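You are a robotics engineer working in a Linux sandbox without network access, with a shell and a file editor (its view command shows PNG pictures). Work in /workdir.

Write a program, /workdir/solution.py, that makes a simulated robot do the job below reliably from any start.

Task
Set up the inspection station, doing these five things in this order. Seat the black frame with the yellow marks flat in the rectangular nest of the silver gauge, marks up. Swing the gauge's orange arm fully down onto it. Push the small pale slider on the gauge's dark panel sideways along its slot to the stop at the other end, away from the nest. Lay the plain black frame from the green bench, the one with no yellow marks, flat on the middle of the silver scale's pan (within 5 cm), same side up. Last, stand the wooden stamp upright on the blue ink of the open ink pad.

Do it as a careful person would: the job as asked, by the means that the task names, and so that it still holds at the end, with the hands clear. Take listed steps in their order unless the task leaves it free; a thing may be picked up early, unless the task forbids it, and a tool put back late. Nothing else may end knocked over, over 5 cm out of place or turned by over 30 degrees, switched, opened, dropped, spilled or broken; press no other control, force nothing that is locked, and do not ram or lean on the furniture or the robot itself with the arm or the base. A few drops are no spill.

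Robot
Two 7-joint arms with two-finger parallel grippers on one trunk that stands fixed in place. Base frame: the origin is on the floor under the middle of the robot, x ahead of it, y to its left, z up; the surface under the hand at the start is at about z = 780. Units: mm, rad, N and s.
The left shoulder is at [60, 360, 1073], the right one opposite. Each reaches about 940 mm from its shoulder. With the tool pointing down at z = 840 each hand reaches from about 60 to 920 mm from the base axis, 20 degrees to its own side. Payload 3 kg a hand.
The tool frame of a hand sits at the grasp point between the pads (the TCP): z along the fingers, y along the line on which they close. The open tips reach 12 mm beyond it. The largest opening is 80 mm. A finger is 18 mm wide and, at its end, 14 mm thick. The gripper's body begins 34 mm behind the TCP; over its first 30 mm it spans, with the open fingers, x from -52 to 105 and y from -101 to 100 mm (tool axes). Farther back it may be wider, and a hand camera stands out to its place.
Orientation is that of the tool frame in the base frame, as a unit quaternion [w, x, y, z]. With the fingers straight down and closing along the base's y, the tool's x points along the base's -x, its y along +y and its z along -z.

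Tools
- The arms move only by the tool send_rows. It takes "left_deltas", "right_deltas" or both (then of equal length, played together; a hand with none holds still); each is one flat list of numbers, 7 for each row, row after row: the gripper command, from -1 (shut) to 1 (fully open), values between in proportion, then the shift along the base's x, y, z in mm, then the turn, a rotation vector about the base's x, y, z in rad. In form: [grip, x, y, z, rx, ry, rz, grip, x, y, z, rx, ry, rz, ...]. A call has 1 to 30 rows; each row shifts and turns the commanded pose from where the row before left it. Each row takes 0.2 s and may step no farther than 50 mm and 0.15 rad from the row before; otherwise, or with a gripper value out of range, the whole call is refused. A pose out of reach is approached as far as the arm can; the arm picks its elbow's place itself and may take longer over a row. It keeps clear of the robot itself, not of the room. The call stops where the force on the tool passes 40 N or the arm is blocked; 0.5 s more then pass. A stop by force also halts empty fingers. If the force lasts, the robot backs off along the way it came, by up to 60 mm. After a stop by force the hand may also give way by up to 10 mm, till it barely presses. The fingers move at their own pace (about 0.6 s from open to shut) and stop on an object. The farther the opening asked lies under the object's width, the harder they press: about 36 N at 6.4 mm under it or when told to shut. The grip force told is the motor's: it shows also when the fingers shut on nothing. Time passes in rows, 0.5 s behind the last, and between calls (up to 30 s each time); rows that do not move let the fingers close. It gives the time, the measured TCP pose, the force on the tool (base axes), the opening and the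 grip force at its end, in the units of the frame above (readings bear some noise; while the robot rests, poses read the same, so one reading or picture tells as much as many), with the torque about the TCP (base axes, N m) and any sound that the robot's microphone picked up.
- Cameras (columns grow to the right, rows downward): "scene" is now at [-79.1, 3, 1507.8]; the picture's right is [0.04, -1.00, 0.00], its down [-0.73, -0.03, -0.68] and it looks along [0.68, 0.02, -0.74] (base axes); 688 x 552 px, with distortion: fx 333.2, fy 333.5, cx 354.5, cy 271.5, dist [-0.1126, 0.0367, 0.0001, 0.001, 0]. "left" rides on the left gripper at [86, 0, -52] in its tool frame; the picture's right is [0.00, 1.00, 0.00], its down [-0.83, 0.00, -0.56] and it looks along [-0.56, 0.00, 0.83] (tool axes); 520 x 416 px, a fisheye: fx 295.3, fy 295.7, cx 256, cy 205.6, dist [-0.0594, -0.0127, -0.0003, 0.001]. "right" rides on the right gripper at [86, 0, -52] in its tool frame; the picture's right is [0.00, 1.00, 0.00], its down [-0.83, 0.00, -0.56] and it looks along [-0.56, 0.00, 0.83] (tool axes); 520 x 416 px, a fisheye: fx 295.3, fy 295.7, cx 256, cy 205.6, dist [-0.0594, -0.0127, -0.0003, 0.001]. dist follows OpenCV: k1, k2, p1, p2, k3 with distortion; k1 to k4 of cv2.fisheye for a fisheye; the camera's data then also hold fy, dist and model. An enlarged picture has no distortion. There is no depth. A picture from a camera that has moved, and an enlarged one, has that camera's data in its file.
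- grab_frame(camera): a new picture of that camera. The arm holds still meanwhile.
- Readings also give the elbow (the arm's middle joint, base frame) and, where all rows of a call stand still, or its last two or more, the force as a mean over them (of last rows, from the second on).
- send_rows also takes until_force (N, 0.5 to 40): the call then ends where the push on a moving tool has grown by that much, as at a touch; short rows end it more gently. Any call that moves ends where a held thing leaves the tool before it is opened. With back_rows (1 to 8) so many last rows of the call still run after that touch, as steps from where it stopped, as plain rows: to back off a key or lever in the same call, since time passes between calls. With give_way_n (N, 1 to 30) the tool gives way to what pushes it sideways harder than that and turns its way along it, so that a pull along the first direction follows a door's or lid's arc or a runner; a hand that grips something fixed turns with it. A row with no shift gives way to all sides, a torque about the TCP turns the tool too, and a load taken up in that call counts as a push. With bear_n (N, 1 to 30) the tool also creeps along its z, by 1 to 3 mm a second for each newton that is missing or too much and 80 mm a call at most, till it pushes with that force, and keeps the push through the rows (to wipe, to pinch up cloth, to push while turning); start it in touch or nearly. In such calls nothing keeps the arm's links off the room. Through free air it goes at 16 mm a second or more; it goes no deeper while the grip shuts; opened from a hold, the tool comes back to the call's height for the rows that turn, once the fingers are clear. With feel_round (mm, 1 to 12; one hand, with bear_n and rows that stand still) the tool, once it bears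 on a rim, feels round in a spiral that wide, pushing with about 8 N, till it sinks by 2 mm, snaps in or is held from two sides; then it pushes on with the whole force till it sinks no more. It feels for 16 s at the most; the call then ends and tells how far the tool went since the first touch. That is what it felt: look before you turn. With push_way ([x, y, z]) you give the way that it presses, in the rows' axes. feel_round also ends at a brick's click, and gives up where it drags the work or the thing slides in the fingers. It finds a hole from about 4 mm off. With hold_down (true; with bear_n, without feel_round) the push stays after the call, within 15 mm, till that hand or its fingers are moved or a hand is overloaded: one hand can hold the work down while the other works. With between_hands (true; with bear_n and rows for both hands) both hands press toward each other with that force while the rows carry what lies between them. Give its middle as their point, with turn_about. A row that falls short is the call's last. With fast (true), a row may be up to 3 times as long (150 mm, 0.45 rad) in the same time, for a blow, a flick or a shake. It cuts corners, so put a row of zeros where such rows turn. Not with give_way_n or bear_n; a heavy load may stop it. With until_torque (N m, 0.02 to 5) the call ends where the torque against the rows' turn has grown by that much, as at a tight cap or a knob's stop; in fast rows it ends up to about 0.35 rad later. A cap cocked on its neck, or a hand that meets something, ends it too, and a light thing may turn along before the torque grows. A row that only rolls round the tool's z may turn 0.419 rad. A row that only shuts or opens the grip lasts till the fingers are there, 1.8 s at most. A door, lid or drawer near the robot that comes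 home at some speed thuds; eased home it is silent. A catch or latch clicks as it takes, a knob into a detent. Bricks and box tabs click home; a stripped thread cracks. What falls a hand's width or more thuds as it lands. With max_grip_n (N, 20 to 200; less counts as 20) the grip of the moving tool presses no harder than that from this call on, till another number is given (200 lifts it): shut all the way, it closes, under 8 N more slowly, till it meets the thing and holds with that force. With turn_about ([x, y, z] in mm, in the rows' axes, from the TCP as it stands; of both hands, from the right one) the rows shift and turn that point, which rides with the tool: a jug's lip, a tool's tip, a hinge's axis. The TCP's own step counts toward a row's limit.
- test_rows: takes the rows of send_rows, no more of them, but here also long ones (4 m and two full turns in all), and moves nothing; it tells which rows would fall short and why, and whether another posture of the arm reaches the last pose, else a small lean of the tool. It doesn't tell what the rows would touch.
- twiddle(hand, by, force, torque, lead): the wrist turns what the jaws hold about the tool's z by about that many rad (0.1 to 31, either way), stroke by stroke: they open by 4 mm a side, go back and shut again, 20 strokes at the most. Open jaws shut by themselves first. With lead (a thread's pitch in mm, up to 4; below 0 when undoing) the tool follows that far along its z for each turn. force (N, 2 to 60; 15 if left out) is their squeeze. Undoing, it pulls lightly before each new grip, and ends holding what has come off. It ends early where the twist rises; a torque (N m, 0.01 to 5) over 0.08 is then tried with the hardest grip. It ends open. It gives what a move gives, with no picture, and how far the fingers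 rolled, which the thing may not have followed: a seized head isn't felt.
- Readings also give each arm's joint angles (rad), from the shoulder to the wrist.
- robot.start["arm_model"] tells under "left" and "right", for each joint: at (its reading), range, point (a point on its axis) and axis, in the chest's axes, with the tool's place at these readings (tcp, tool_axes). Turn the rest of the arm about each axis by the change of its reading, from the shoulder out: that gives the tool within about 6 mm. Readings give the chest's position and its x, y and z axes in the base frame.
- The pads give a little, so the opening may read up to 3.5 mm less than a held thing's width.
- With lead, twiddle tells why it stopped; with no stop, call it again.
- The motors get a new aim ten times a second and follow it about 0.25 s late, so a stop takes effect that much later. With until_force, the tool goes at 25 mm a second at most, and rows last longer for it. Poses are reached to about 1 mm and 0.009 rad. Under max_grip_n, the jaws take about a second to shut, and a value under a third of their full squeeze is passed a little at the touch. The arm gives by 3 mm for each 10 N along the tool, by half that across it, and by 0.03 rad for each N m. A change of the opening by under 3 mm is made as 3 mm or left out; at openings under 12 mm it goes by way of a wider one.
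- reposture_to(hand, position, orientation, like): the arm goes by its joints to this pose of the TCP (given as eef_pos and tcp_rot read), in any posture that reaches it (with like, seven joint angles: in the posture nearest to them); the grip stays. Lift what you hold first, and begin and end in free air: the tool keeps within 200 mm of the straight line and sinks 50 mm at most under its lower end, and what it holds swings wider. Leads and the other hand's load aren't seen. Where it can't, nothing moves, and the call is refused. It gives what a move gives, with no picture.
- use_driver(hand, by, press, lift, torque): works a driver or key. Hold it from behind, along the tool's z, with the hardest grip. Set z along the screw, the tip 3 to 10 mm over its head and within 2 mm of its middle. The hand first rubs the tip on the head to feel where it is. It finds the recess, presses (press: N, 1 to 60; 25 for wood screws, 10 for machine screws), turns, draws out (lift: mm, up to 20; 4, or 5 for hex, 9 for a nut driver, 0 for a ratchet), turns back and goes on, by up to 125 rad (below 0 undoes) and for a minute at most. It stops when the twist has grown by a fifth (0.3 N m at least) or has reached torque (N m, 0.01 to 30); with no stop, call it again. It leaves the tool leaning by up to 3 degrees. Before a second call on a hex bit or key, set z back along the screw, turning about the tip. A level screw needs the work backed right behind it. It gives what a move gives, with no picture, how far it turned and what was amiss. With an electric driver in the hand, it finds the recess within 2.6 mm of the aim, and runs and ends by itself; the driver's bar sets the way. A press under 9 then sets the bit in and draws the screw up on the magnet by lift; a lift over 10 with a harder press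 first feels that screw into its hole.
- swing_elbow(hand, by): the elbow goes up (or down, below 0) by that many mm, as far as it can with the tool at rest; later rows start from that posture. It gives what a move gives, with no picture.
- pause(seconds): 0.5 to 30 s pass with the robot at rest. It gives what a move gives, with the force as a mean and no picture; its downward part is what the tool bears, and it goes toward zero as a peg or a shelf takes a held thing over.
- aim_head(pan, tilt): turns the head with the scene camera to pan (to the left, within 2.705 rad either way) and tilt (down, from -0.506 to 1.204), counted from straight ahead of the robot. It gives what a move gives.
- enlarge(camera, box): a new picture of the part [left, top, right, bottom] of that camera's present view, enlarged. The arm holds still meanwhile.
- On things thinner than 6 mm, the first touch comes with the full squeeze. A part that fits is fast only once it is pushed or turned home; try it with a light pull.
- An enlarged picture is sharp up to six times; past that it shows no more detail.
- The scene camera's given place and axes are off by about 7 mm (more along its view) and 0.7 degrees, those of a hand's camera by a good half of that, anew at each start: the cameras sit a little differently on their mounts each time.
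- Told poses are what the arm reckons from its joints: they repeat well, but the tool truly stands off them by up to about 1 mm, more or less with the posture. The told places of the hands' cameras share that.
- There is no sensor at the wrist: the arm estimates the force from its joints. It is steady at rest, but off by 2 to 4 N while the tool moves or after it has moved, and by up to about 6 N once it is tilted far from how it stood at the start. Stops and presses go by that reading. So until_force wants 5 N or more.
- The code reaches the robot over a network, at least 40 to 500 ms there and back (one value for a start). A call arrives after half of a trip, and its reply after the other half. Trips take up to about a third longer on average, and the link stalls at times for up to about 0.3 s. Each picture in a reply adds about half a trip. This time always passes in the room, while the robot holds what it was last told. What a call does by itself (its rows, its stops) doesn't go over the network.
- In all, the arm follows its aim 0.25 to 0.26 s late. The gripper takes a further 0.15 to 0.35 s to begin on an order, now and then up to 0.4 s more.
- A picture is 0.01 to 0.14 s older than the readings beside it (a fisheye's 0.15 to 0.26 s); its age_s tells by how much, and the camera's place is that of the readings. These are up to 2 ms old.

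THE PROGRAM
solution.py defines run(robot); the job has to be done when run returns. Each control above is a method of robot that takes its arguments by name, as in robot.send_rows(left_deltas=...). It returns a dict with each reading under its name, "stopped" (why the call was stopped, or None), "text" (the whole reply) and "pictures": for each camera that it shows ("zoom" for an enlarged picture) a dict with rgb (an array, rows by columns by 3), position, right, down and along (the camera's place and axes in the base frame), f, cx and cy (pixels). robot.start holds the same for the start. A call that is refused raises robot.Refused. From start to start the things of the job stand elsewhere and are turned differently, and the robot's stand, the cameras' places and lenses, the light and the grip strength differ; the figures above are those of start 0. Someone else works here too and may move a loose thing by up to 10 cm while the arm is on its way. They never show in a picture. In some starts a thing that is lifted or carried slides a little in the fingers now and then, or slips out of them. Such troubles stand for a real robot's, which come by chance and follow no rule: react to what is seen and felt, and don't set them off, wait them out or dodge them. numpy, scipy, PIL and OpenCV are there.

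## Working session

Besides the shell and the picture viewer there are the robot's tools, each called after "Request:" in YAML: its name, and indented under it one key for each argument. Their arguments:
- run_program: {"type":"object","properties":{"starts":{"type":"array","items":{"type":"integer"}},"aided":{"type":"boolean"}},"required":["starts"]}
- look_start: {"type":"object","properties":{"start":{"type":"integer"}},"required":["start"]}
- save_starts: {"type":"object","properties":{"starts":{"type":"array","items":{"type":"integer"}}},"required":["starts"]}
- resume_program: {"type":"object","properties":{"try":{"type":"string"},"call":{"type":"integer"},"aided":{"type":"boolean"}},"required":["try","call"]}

Start 0 reads:
time_s: 0.0
left_eef_pos: [575.9, 233.9, 1221.0]
left_tcp_rot: [0.0, 0.0, 1.0, 0.0]
left_wrist_force: [0.0, 0.0, 0.0]
left_ft_torque: [0.0, 0.0, 0.0]
left_width: 80.1
left_grasp_force: 0.0
left_joint angles: [0.148, -0.096, 0.087, 1.796, 0.009, 1.442, 0.234]
left_elbow: [110.0, 345.0, 1395.1]
right_eef_pos: [548.2, -280.1, 1228.4]
right_tcp_rot: [0.0, 0.0, 1.0, 0.0]
right_wrist_force: [0.0, 0.0, 0.0]
right_ft_torque: [0.0, 0.0, 0.0]
right_width: 80.1
right_grasp_force: 0.1
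right_joint angles: [0.08, -0.208, 0.073, 1.897, 0.016, 1.452, 0.15]
right_elbow: [75.0, -353.0, 1398.9]
chest position: [-0.1, 0.0, 1072.9]
chest axes: [[1.0, 0.0, 0.0], [0.0, 1.0, 0.0], [0.0, 0.0, 1.0]]
head pan, tilt: [0.035, 0.826]
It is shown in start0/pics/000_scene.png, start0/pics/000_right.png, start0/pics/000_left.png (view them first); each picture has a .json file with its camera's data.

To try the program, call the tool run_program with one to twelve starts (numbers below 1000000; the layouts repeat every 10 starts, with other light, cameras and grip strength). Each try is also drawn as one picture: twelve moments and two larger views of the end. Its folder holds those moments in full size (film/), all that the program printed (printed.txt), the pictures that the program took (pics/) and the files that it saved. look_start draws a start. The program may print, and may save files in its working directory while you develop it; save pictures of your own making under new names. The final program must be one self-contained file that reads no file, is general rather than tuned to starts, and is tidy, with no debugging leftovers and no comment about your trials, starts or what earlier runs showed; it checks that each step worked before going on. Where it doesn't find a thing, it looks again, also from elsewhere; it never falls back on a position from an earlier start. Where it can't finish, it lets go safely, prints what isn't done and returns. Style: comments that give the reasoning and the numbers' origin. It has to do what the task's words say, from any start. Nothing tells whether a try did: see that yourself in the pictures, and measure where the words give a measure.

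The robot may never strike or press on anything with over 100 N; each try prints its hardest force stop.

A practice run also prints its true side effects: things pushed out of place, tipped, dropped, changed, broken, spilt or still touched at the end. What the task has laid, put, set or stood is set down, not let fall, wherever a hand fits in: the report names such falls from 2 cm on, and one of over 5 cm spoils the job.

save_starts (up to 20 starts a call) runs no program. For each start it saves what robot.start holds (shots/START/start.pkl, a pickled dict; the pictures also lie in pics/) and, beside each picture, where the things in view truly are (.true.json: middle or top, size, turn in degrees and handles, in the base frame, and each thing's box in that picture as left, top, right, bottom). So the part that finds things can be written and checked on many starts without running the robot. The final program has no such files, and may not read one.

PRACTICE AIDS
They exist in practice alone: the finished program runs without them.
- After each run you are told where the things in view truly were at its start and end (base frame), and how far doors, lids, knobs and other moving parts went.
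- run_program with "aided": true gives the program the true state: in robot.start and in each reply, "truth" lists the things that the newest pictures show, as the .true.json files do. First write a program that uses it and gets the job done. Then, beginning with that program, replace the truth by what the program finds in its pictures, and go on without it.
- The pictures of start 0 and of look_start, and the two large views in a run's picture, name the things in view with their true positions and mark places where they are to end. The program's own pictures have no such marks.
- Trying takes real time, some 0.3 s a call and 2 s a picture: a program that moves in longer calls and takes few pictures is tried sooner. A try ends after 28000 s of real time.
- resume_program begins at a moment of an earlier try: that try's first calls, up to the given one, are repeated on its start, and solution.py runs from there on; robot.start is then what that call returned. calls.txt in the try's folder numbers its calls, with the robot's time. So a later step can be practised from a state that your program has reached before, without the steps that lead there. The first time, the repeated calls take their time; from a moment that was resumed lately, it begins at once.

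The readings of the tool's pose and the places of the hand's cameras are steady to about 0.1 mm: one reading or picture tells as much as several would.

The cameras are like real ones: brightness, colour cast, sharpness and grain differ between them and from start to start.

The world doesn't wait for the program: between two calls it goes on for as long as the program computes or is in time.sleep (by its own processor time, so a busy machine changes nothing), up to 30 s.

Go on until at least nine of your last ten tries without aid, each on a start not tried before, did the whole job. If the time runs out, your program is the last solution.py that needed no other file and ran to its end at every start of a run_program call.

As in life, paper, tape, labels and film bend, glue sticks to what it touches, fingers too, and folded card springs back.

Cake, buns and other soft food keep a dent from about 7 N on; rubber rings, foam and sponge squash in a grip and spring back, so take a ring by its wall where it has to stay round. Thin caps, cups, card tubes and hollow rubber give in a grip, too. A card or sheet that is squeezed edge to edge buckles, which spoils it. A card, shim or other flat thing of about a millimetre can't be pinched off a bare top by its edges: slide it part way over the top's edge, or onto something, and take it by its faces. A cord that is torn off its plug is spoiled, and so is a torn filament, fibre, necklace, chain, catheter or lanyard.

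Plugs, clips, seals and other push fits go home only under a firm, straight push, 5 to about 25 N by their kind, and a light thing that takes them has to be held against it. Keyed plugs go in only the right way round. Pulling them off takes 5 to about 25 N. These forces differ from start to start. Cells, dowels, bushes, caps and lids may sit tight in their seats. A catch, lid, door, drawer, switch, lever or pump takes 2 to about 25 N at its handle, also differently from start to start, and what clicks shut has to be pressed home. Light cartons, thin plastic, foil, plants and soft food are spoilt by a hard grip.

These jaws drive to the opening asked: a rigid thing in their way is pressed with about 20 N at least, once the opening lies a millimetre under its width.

```bash
cd /workdir; ls -laR . | head -50; cat start0/pics/*.json; nproc; free -g; python3 -c "import cv2, scipy, numpy; print(cv2.__version__, scipy.__version__, numpy.__version__)"; pip list 2>/dev/null
```

```text
.:
total 16
drwxr-xr-x  4 agent agent 4096 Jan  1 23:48 .
drwxr-xr-x 22 root  root  4096 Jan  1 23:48 ..
drwxr-xr-x  2 agent agent 4096 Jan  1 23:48 pics
drwxr-xr-x  3 agent agent 4096 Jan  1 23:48 start0

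./pics:
total 8
drwxr-xr-x 2 agent agent 4096 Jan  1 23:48 .
drwxr-xr-x 4 agent agent 4096 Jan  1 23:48 ..

./start0:
total 12
drwxr-xr-x 3 agent agent 4096 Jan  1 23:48 .
drwxr-xr-x 4 agent agent 4096 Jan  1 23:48 ..
drwxr-xr-x 2 agent agent 4096 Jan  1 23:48 pics

./start0/pics:
total 1100
drwxr-xr-x 2 agent agent   4096 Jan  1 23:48 .
drwxr-xr-x 3 agent agent   4096 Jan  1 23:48 ..
-rw-r--r-- 1 agent agent    271 Jan  1  1970 000_left.json
-rw-r--r-- 1 agent agent 303908 Jan  1  1970 000_left.png
-rw-r--r-- 1 agent agent    272 Jan  1  1970 000_right.json
-rw-r--r-- 1 agent agent 284092 Jan  1  1970 000_right.png
-rw-r--r-- 1 agent agent    270 Jan  1  1970 000_scene.json
-rw-r--r-- 1 agent agent 510683 Jan  1  1970 000_scene.png
{"position": [489.3, 234.3, 1273.2], "right": [-0.0018, 1.0, -0.0005], "down": [0.8268, 0.0018, 0.5625], "along": [0.5625, 0.0005, -0.8268], "f": 295.3, "cx": 256.0, "cy": 205.6, "fy": 295.7, "dist": [-0.0594, -0.0127, -0.0003, 0.001], "model": "fisheye", "age_s": 0.179}{"position": [460.7, -280.6, 1279.8], "right": [-0.0015, 1.0, -0.0001], "down": [0.8267, 0.0013, 0.5626], "along": [0.5626, 0.0008, -0.8267], "f": 295.3, "cx": 256.0, "cy": 205.6, "fy": 295.7, "dist": [-0.0594, -0.0127, -0.0003, 0.001], "model": "fisheye", "age_s": 0.249}{"position": [-79.1, 3.0, 1507.8], "right": [0.0353, -0.9994, 0.0], "down": [-0.735, -0.0259, -0.6776], "along": [0.6771, 0.0239, -0.7355], "f": 333.2, "cx": 354.5, "cy": 271.5, "fy": 333.5, "dist": [-0.1126, 0.0367, 0.0001, 0.001, 0], "model": "radial", "age_s": 0.026}2
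               total        used        free      shared  buff/cache   available
Mem:               3           0           3           0           0           3
Swap:              0           0           0
4.12.0 1.16.1 2.3.5
```

View /workdir/start0/pics/000_scene.png

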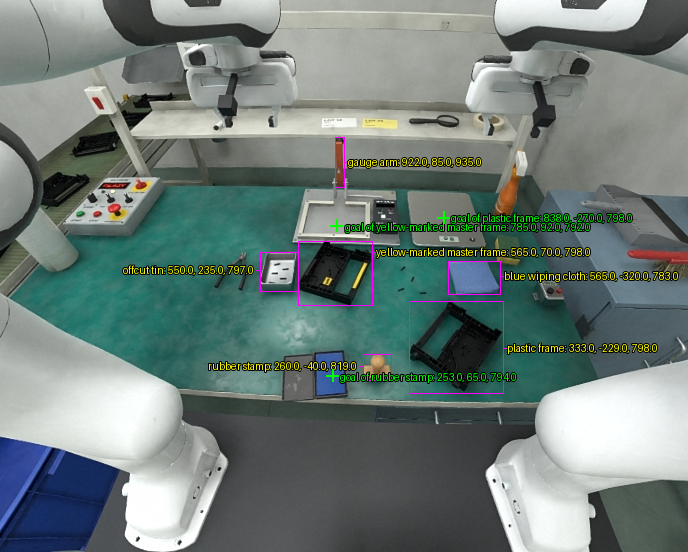

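View /workdir/start0/pics/000_right.png

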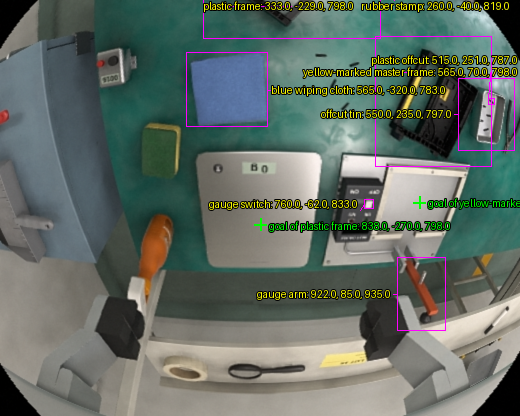

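View /workdir/start0/pics/000_left.png

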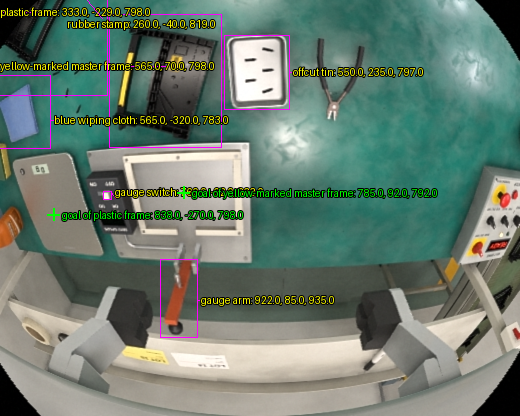

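Request:
save_starts:
  starts: [0,1,2,3,4,5,6,7,8,9,10,11,12,13,14,15,16,17,18,19]

```text
shots/0: start.pkl, pics/000_scene.true.json, pics/000_right.true.json, pics/000_left.true.json
shots/1: start.pkl, pics/000_scene.true.json, pics/000_right.true.json, pics/000_left.true.json
shots/2: start.pkl, pics/000_scene.true.json, pics/000_right.true.json, pics/000_left.true.json
shots/3: start.pkl, pics/000_scene.true.json, pics/000_right.true.json, pics/000_left.true.json
shots/4: start.pkl, pics/000_scene.true.json, pics/000_right.true.json, pics/000_left.true.json
shots/5: start.pkl, pics/000_scene.true.json, pics/000_right.true.json, pics/000_left.true.json
shots/6: start.pkl, pics/000_scene.true.json, pics/000_right.true.json, pics/000_left.true.json
shots/7: start.pkl, pics/000_scene.true.json, pics/000_right.true.json, pics/000_left.true.json
shots/8: start.pkl, pics/000_scene.true.json, pics/000_right.true.json, pics/000_left.true.json
shots/9: start.pkl, pics/000_scene.true.json, pics/000_right.true.json, pics/000_left.true.json
shots/10: start.pkl, pics/000_scene.true.json, pics/000_right.true.json, pics/000_left.true.json
shots/11: start.pkl, pics/000_scene.true.json, pics/000_right.true.json, pics/000_left.true.json
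shots/12: start.pkl, pics/000_scene.true.json, pics/000_right.true.json, pics/000_left.true.json
shots/13: start.pkl, pics/000_scene.true.json, pics/000_right.true.json, pics/000_left.true.json
shots/14: start.pkl, pics/000_scene.true.json, pics/000_right.true.json, pics/000_left.true.json
shots/15: start.pkl, pics/000_scene.true.json, pics/000_right.true.json, pics/000_left.true.json
shots/16: start.pkl, pics/000_scene.true.json, pics/000_right.true.json, pics/000_left.true.json
shots/17: start.pkl, pics/000_scene.true.json, pics/000_right.true.json, pics/000_left.true.json
shots/18: start.pkl, pics/000_scene.true.json, pics/000_right.true.json, pics/000_left.true.json
shots/19: start.pkl, pics/000_scene.true.json, pics/000_right.true.json, pics/000_left.true.json
```

```bash
cd /workdir; ls -R shots/0; for c in scene left right; do cat shots/0/pics/000_$c.true.json; echo; done; python3 -c "
import pickle
s=pickle.load(open('shots/0/start.pkl','rb'))
for k,v in s.items():
    if k!='pictures': print(k, v)
for c,p in s['pictures'].items():
    print(c,{k:(v if k!='rgb' else v.shape) for k,v in p.items()})
"
```

```text
shots/0:
pics
start.pkl

shots/0/pics:
000_left.json
000_left.png
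000_left.true.json
000_right.json
000_right.png
000_right.true.json
000_scene.json
000_scene.png
000_scene.true.json
{"time_s": 0.0, "things": [{"name": "yellow-marked master frame", "centre": [565.0, 70.0, 798.0], "size": [190.0, 150.0, 36.0], "yaw": 162.0, "tilt": 0, "foot_top_z": [780.0, 816.0], "box": [298, 241, 372, 305]}, {"name": "gauge nest", "top": [785.0, 92.0, 792.0], "size": [196.0, 156.0], "yaw": -90.0}, {"name": "gauge arm", "centre": [922.0, 85.0, 935.0], "handles": [[946.0, 85.0, 994.0]], "moves": "turns", "axis": [0.0, 1.0, 0.0], "pivot": [925.0, 85.0, 847.0], "now": 85.0, "shut_open": [0.0, 108.0], "box": [335, 137, 344, 187]}, {"name": "gauge switch", "centre": [760.0, -62.0, 833.0], "handles": [[760.0, -62.0, 834.0]], "moves": "slides", "axis": [0.0, -1.0, 0.0], "now": 0.0, "shut_open": [0.0, 18.0]}, {"name": "plastic frame", "centre": [333.0, -229.0, 798.0], "size": [190.0, 150.0, 36.0], "yaw": -39.0, "tilt": 0, "foot_top_z": [780.0, 816.0], "box": [409, 301, 503, 393]}, {"name": "kitchen scale pan", "top": [838.0, -270.0, 798.0], "size": [206.0, 210.0], "yaw": -90.0}, {"name": "rubber stamp", "centre": [260.0, -40.0, 819.0], "size": [62.0, 32.0, 78.0], "yaw": 94.0, "tilt": 0, "foot_top_z": [780.0, 858.0], "handles": [[260.0, -40.0, 841.0]], "box": [363, 354, 391, 380]}, {"name": "ink pad", "top": [253.0, 65.0, 794.0], "size": [96.0, 58.0], "yaw": 7.0}, {"name": "offcut tin", "centre": [550.0, 235.0, 797.0], "size": [90.0, 120.0, 35.0], "yaw": -87.0, "tilt": 0, "foot_top_z": [780.0, 815.0], "box": [260, 252, 298, 291]}, {"name": "plastic offcut", "centre": [515.0, 251.0, 787.0], "size": [19.0, 6.0, 5.0], "yaw": -102.0, "tilt": 1, "foot_top_z": [784.0, 789.0]}, {"name": "blue wiping cloth", "centre": [565.0, -320.0, 783.0], "corners": [[629.0, -376.0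, 782.0], [622.0, -257.0, 781.0], [501.0, -263.0, 781.0], [510.0, -383.0, 781.0]], "top_z": 800.0, "own_corners": [[501.0, -263.0, 781.0], [500.0, -269.0, 783.0], [503.0, -269.0, 784.0], [506.0, -264.0, 786.0]], "lies_open": 0.27, "box": [448, 261, 500, 294]}]}
{"time_s": 0.0, "things": [{"name": "yellow-marked master frame", "centre": [565.0, 70.0, 798.0], "size": [190.0, 150.0, 36.0], "yaw": 162.0, "tilt": 0, "foot_top_z": [780.0, 816.0], "box": [109, 14, 221, 147]}, {"name": "gauge nest", "top": [785.0, 92.0, 792.0], "size": [196.0, 156.0], "yaw": -90.0}, {"name": "gauge arm", "centre": [922.0, 85.0, 935.0], "handles": [[946.0, 85.0, 994.0]], "moves": "turns", "axis": [0.0, 1.0, 0.0], "pivot": [925.0, 85.0, 847.0], "now": 85.0, "shut_open": [0.0, 108.0], "box": [160, 259, 197, 337]}, {"name": "gauge switch", "centre": [760.0, -62.0, 833.0], "handles": [[760.0, -62.0, 834.0]], "moves": "slides", "axis": [0.0, -1.0, 0.0], "now": 0.0, "shut_open": [0.0, 18.0], "box": [103, 191, 111, 199]}, {"name": "plastic frame", "centre": [333.0, -229.0, 798.0], "size": [190.0, 150.0, 36.0], "yaw": -39.0, "tilt": 0, "foot_top_z": [780.0, 816.0], "box": [-26, -65, 107, 95]}, {"name": "kitchen scale pan", "top": [838.0, -270.0, 798.0], "size": [206.0, 210.0], "yaw": -90.0}, {"name": "rubber stamp", "centre": [260.0, -40.0, 819.0], "size": [62.0, 32.0, 78.0], "yaw": 94.0, "tilt": 0, "foot_top_z": [780.0, 858.0], "handles": [[260.0, -40.0, 841.0]], "box": [67, -75, 138, -24]}, {"name": "ink pad", "top": [253.0, 65.0, 794.0], "size": [96.0, 58.0], "yaw": 7.0}, {"name": "offcut tin", "centre": [550.0, 235.0, 797.0], "size": [90.0, 120.0, 35.0], "yaw": -87.0, "tilt": 0, "foot_top_z": [780.0, 815.0], "box": [224, 35, 289, 109]}, {"name": "plastic offcut", "centre": [515.0, 251.0, 787.0], "size":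 [19.0, 6.0, 5.0], "yaw": -102.0, "tilt": 1, "foot_top_z": [784.0, 789.0]}, {"name": "blue wiping cloth", "centre": [565.0, -320.0, 783.0], "corners": [[629.0, -376.0, 782.0], [622.0, -257.0, 781.0], [501.0, -263.0, 781.0], [510.0, -383.0, 781.0]], "top_z": 800.0, "own_corners": [[501.0, -263.0, 781.0], [500.0, -269.0, 783.0], [503.0, -269.0, 784.0], [506.0, -264.0, 786.0]], "lies_open": 0.27, "box": [-10, 75, 50, 148]}]}
{"time_s": 0.0, "things": [{"name": "yellow-marked master frame", "centre": [565.0, 70.0, 798.0], "size": [190.0, 150.0, 36.0], "yaw": 162.0, "tilt": 0, "foot_top_z": [780.0, 816.0], "box": [375, 36, 491, 166]}, {"name": "gauge nest", "top": [785.0, 92.0, 792.0], "size": [196.0, 156.0], "yaw": -90.0}, {"name": "gauge arm", "centre": [922.0, 85.0, 935.0], "handles": [[946.0, 85.0, 994.0]], "moves": "turns", "axis": [0.0, 1.0, 0.0], "pivot": [925.0, 85.0, 847.0], "now": 85.0, "shut_open": [0.0, 108.0], "box": [397, 257, 445, 330]}, {"name": "gauge switch", "centre": [760.0, -62.0, 833.0], "handles": [[760.0, -62.0, 834.0]], "moves": "slides", "axis": [0.0, -1.0, 0.0], "now": 0.0, "shut_open": [0.0, 18.0], "box": [364, 199, 373, 208]}, {"name": "plastic frame", "centre": [333.0, -229.0, 798.0], "size": [190.0, 150.0, 36.0], "yaw": -39.0, "tilt": 0, "foot_top_z": [780.0, 816.0], "box": [203, -86, 380, 38]}, {"name": "kitchen scale pan", "top": [838.0, -270.0, 798.0], "size": [206.0, 210.0], "yaw": -90.0}, {"name": "rubber stamp", "centre": [260.0, -40.0, 819.0], "size": [62.0, 32.0, 78.0], "yaw": 94.0, "tilt": 0, "foot_top_z": [780.0, 858.0], "handles": [[260.0, -40.0, 841.0]], "box": [361, -72, 428, -26]}, {"name": "ink pad", "top": [253.0, 65.0, 794.0], "size": [96.0, 58.0], "yaw": 7.0}, {"name": "offcut tin", "centre": [550.0, 235.0, 797.0], "size": [90.0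, 120.0, 35.0], "yaw": -87.0, "tilt": 0, "foot_top_z": [780.0, 815.0], "box": [458, 78, 514, 150]}, {"name": "plastic offcut", "centre": [515.0, 251.0, 787.0], "size": [19.0, 6.0, 5.0], "yaw": -102.0, "tilt": 1, "foot_top_z": [784.0, 789.0], "box": [488, 98, 494, 104]}, {"name": "blue wiping cloth", "centre": [565.0, -320.0, 783.0], "corners": [[629.0, -376.0, 782.0], [622.0, -257.0, 781.0], [501.0, -263.0, 781.0], [510.0, -383.0, 781.0]], "top_z": 800.0, "own_corners": [[501.0, -263.0, 781.0], [500.0, -269.0, 783.0], [503.0, -269.0, 784.0], [506.0, -264.0, 786.0]], "lies_open": 0.27, "box": [186, 52, 267, 126]}]}
stopped None
text time_s: 0.0
left_eef_pos: [575.9, 233.9, 1221.0]
left_tcp_rot: [0.0, 0.0, 1.0, 0.0]
left_wrist_force: [0.0, 0.0, 0.0]
left_ft_torque: [0.0, 0.0, 0.0]
left_width: 80.1
left_grasp_force: 0.0
left_joint angles: [0.148, -0.096, 0.087, 1.796, 0.009, 1.442, 0.234]
left_elbow: [110.0, 345.0, 1395.1]
right_eef_pos: [548.2, -280.1, 1228.4]
right_tcp_rot: [0.0, 0.0, 1.0, 0.0]
right_wrist_force: [0.0, 0.0, 0.0]
right_ft_torque: [0.0, 0.0, 0.0]
right_width: 80.1
right_grasp_force: 0.1
right_joint angles: [0.08, -0.208, 0.073, 1.897, 0.016, 1.452, 0.15]
right_elbow: [75.0, -353.0, 1398.9]
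chest position: [-0.1, 0.0, 1072.9]
chest axes: [[1.0, 0.0, 0.0], [0.0, 1.0, 0.0], [0.0, 0.0, 1.0]]
head pan, tilt: [0.035, 0.826]
time_s 0.0
left_eef_pos [575.9, 233.9, 1221.0]
left_tcp_rot [0.0, 0.0, 1.0, 0.0]
left_wrist_force [0.0, 0.0, 0.0]
left_ft_torque [0.0, 0.0, 0.0]
left_width 80.1
left_grasp_force 0.0
left_joint angles [0.148, -0.096, 0.087, 1.796, 0.009, 1.442, 0.234]
left_elbow [110.0, 345.0, 1395.1]
right_eef_pos [548.2, -280.1, 1228.4]
right_tcp_rot [0.0, 0.0, 1.0, 0.0]
right_wrist_force [0.0, 0.0, 0.0]
right_ft_torque [0.0, 0.0, 0.0]
right_width 80.1
right_grasp_force 0.1
right_joint angles [0.08, -0.208, 0.073, 1.897, 0.016, 1.452, 0.15]
right_elbow [75.0, -353.0, 1398.9]
chest position [-0.1, 0.0, 1072.9]
chest axes [[1.0, 0.0, 0.0], [0.0, 1.0, 0.0], [0.0, 0.0, 1.0]]
head pan, tilt [0.035, 0.826]
arm_model {'left': {'at': [0.14835, -0.09669, 0.08639, 1.79559, 0.00838, 1.44234, 0.23335], 'range': [[-2.86234, 2.86234], [-1.72788, 1.72788], [-2.86234, 2.86234], [0.10472, 3.03687], [-2.86234, 2.86234], [-0.57596, 3.12414], [-3.64774, 2.07694]], 'point': [[60.0, 360.0, 0.0], [60.0, 360.0, 0.0], [29.8, 364.5, 314.5], [109.7, 345.4, 322.5], [490.3, 254.2, 355.1], [490.3, 254.2, 355.1], [575.9, 233.9, 248.1]], 'axis': [[0.0, 0.0, -1.0], [0.1478, 0.989, 0.0], [0.0955, -0.0143, -0.9953], [0.2322, 0.9726, 0.0083], [-0.9649, 0.2293, 0.128], [0.2312, 0.9729, 0.0], [0.0, 0.0, 1.0]], 'slides': [False, False, False, False, False, False, False], 'tcp': [575.9, 233.9, 148.1], 'tool_axes': [[-1.0, -0.0001, 0.0], [-0.0001, 1.0, 0.0], [0.0, 0.0, -1.0]]}, 'right': {'at': [0.07994, -0.20822, 0.07278, 1.89752, 0.01536, 1.45176, 0.1494], 'range': [[-2.86234, 2.86234], [-1.72788, 1.72788], [-2.86234, 2.86234], [0.10472, 3.03687], [-2.86234, 2.86234], [-0.57596, 3.12414], [-3.64774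, 2.07694]], 'point': [[60.0, -360.0, 0.0], [60.0, -360.0, 0.0], [-5.1, -365.2, 309.2], [74.6, -352.8, 326.2], [461.2, -293.3, 362.5], [461.2, -293.3, 362.5], [548.2, -280.2, 255.5]], 'axis': [[0.0, 0.0, 1.0], [-0.0799, 0.9968, 0.0], [-0.2061, -0.0165, 0.9784], [-0.1507, 0.9885, -0.0151], [0.9819, 0.1479, -0.1187], [-0.1489, 0.9889, 0.0003], [0.0, 0.0003, -1.0]], 'slides': [False, False, False, False, False, False, False], 'tcp': [548.2, -280.2, 155.5], 'tool_axes': [[-1.0, 0.0, 0.0], [0.0, 1.0, 0.0003], [0.0, 0.0003, -1.0]]}}
scene {'position': array([ -79.1,    3. , 1507.8]), 'right': array([ 0.0353, -0.9994,  0.    ]), 'down': array([-0.735 , -0.0259, -0.6776]), 'along': array([ 0.6771,  0.0239, -0.7355]), 'f': 333.2, 'cx': 354.5, 'cy': 271.5, 'fy': 333.5, 'dist': array([-1.126e-01,  3.670e-02,  1.000e-04,  1.000e-03,  0.000e+00]), 'model': 'radial', 'age_s': 0.026, 'rgb': (552, 688, 3)}
right {'position': array([ 460.7, -280.6, 1279.8]), 'right': array([-1.5e-03,  1.0e+00, -1.0e-04]), 'down': array([0.8267, 0.0013, 0.5626]), 'along': array([ 5.626e-01,  8.000e-04, -8.267e-01]), 'f': 295.3, 'cx': 256.0, 'cy': 205.6, 'fy': 295.7, 'dist': array([-0.0594, -0.0127, -0.0003,  0.001 ]), 'model': 'fisheye', 'age_s': 0.249, 'rgb': (416, 520, 3)}
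left {'position': array([ 489.3,  234.3, 1273.2]), 'right': array([-1.8e-03,  1.0e+00, -5.0e-04]), 'down': array([0.8268, 0.0018, 0.5625]), 'along': array([ 5.625e-01,  5.000e-04, -8.268e-01]), 'f': 295.3, 'cx': 256.0, 'cy': 205.6, 'fy': 295.7, 'dist': array([-0.0594, -0.0127, -0.0003,  0.001 ]), 'model': 'fisheye', 'age_s': 0.179, 'rgb': (416, 520, 3)}
```

```bash
cd /workdir; mkdir -p w; python3 -c "
import cv2,numpy as np
for g,ids in enumerate([range(0,4),range(4,8),range(8,12)]):
    ims=[cv2.imread(f'shots/{i}/pics/000_scene.png') for i in ids]
    print([im.shape for im in ims])
    ims=[cv2.resize(im,(688,552)) for im in ims]
    cv2.imwrite(f'w/m{g}.png',np.vstack([np.hstack(ims[:2]),np.hstack(ims[2:])]))
"
```

```text
[(552, 688, 3), (552, 688, 3), (552, 688, 3), (552, 688, 3)]
[(552, 688, 3), (552, 688, 3), (552, 688, 3), (552, 688, 3)]
[(552, 688, 3), (552, 688, 3), (552, 688, 3), (552, 688, 3)]
```

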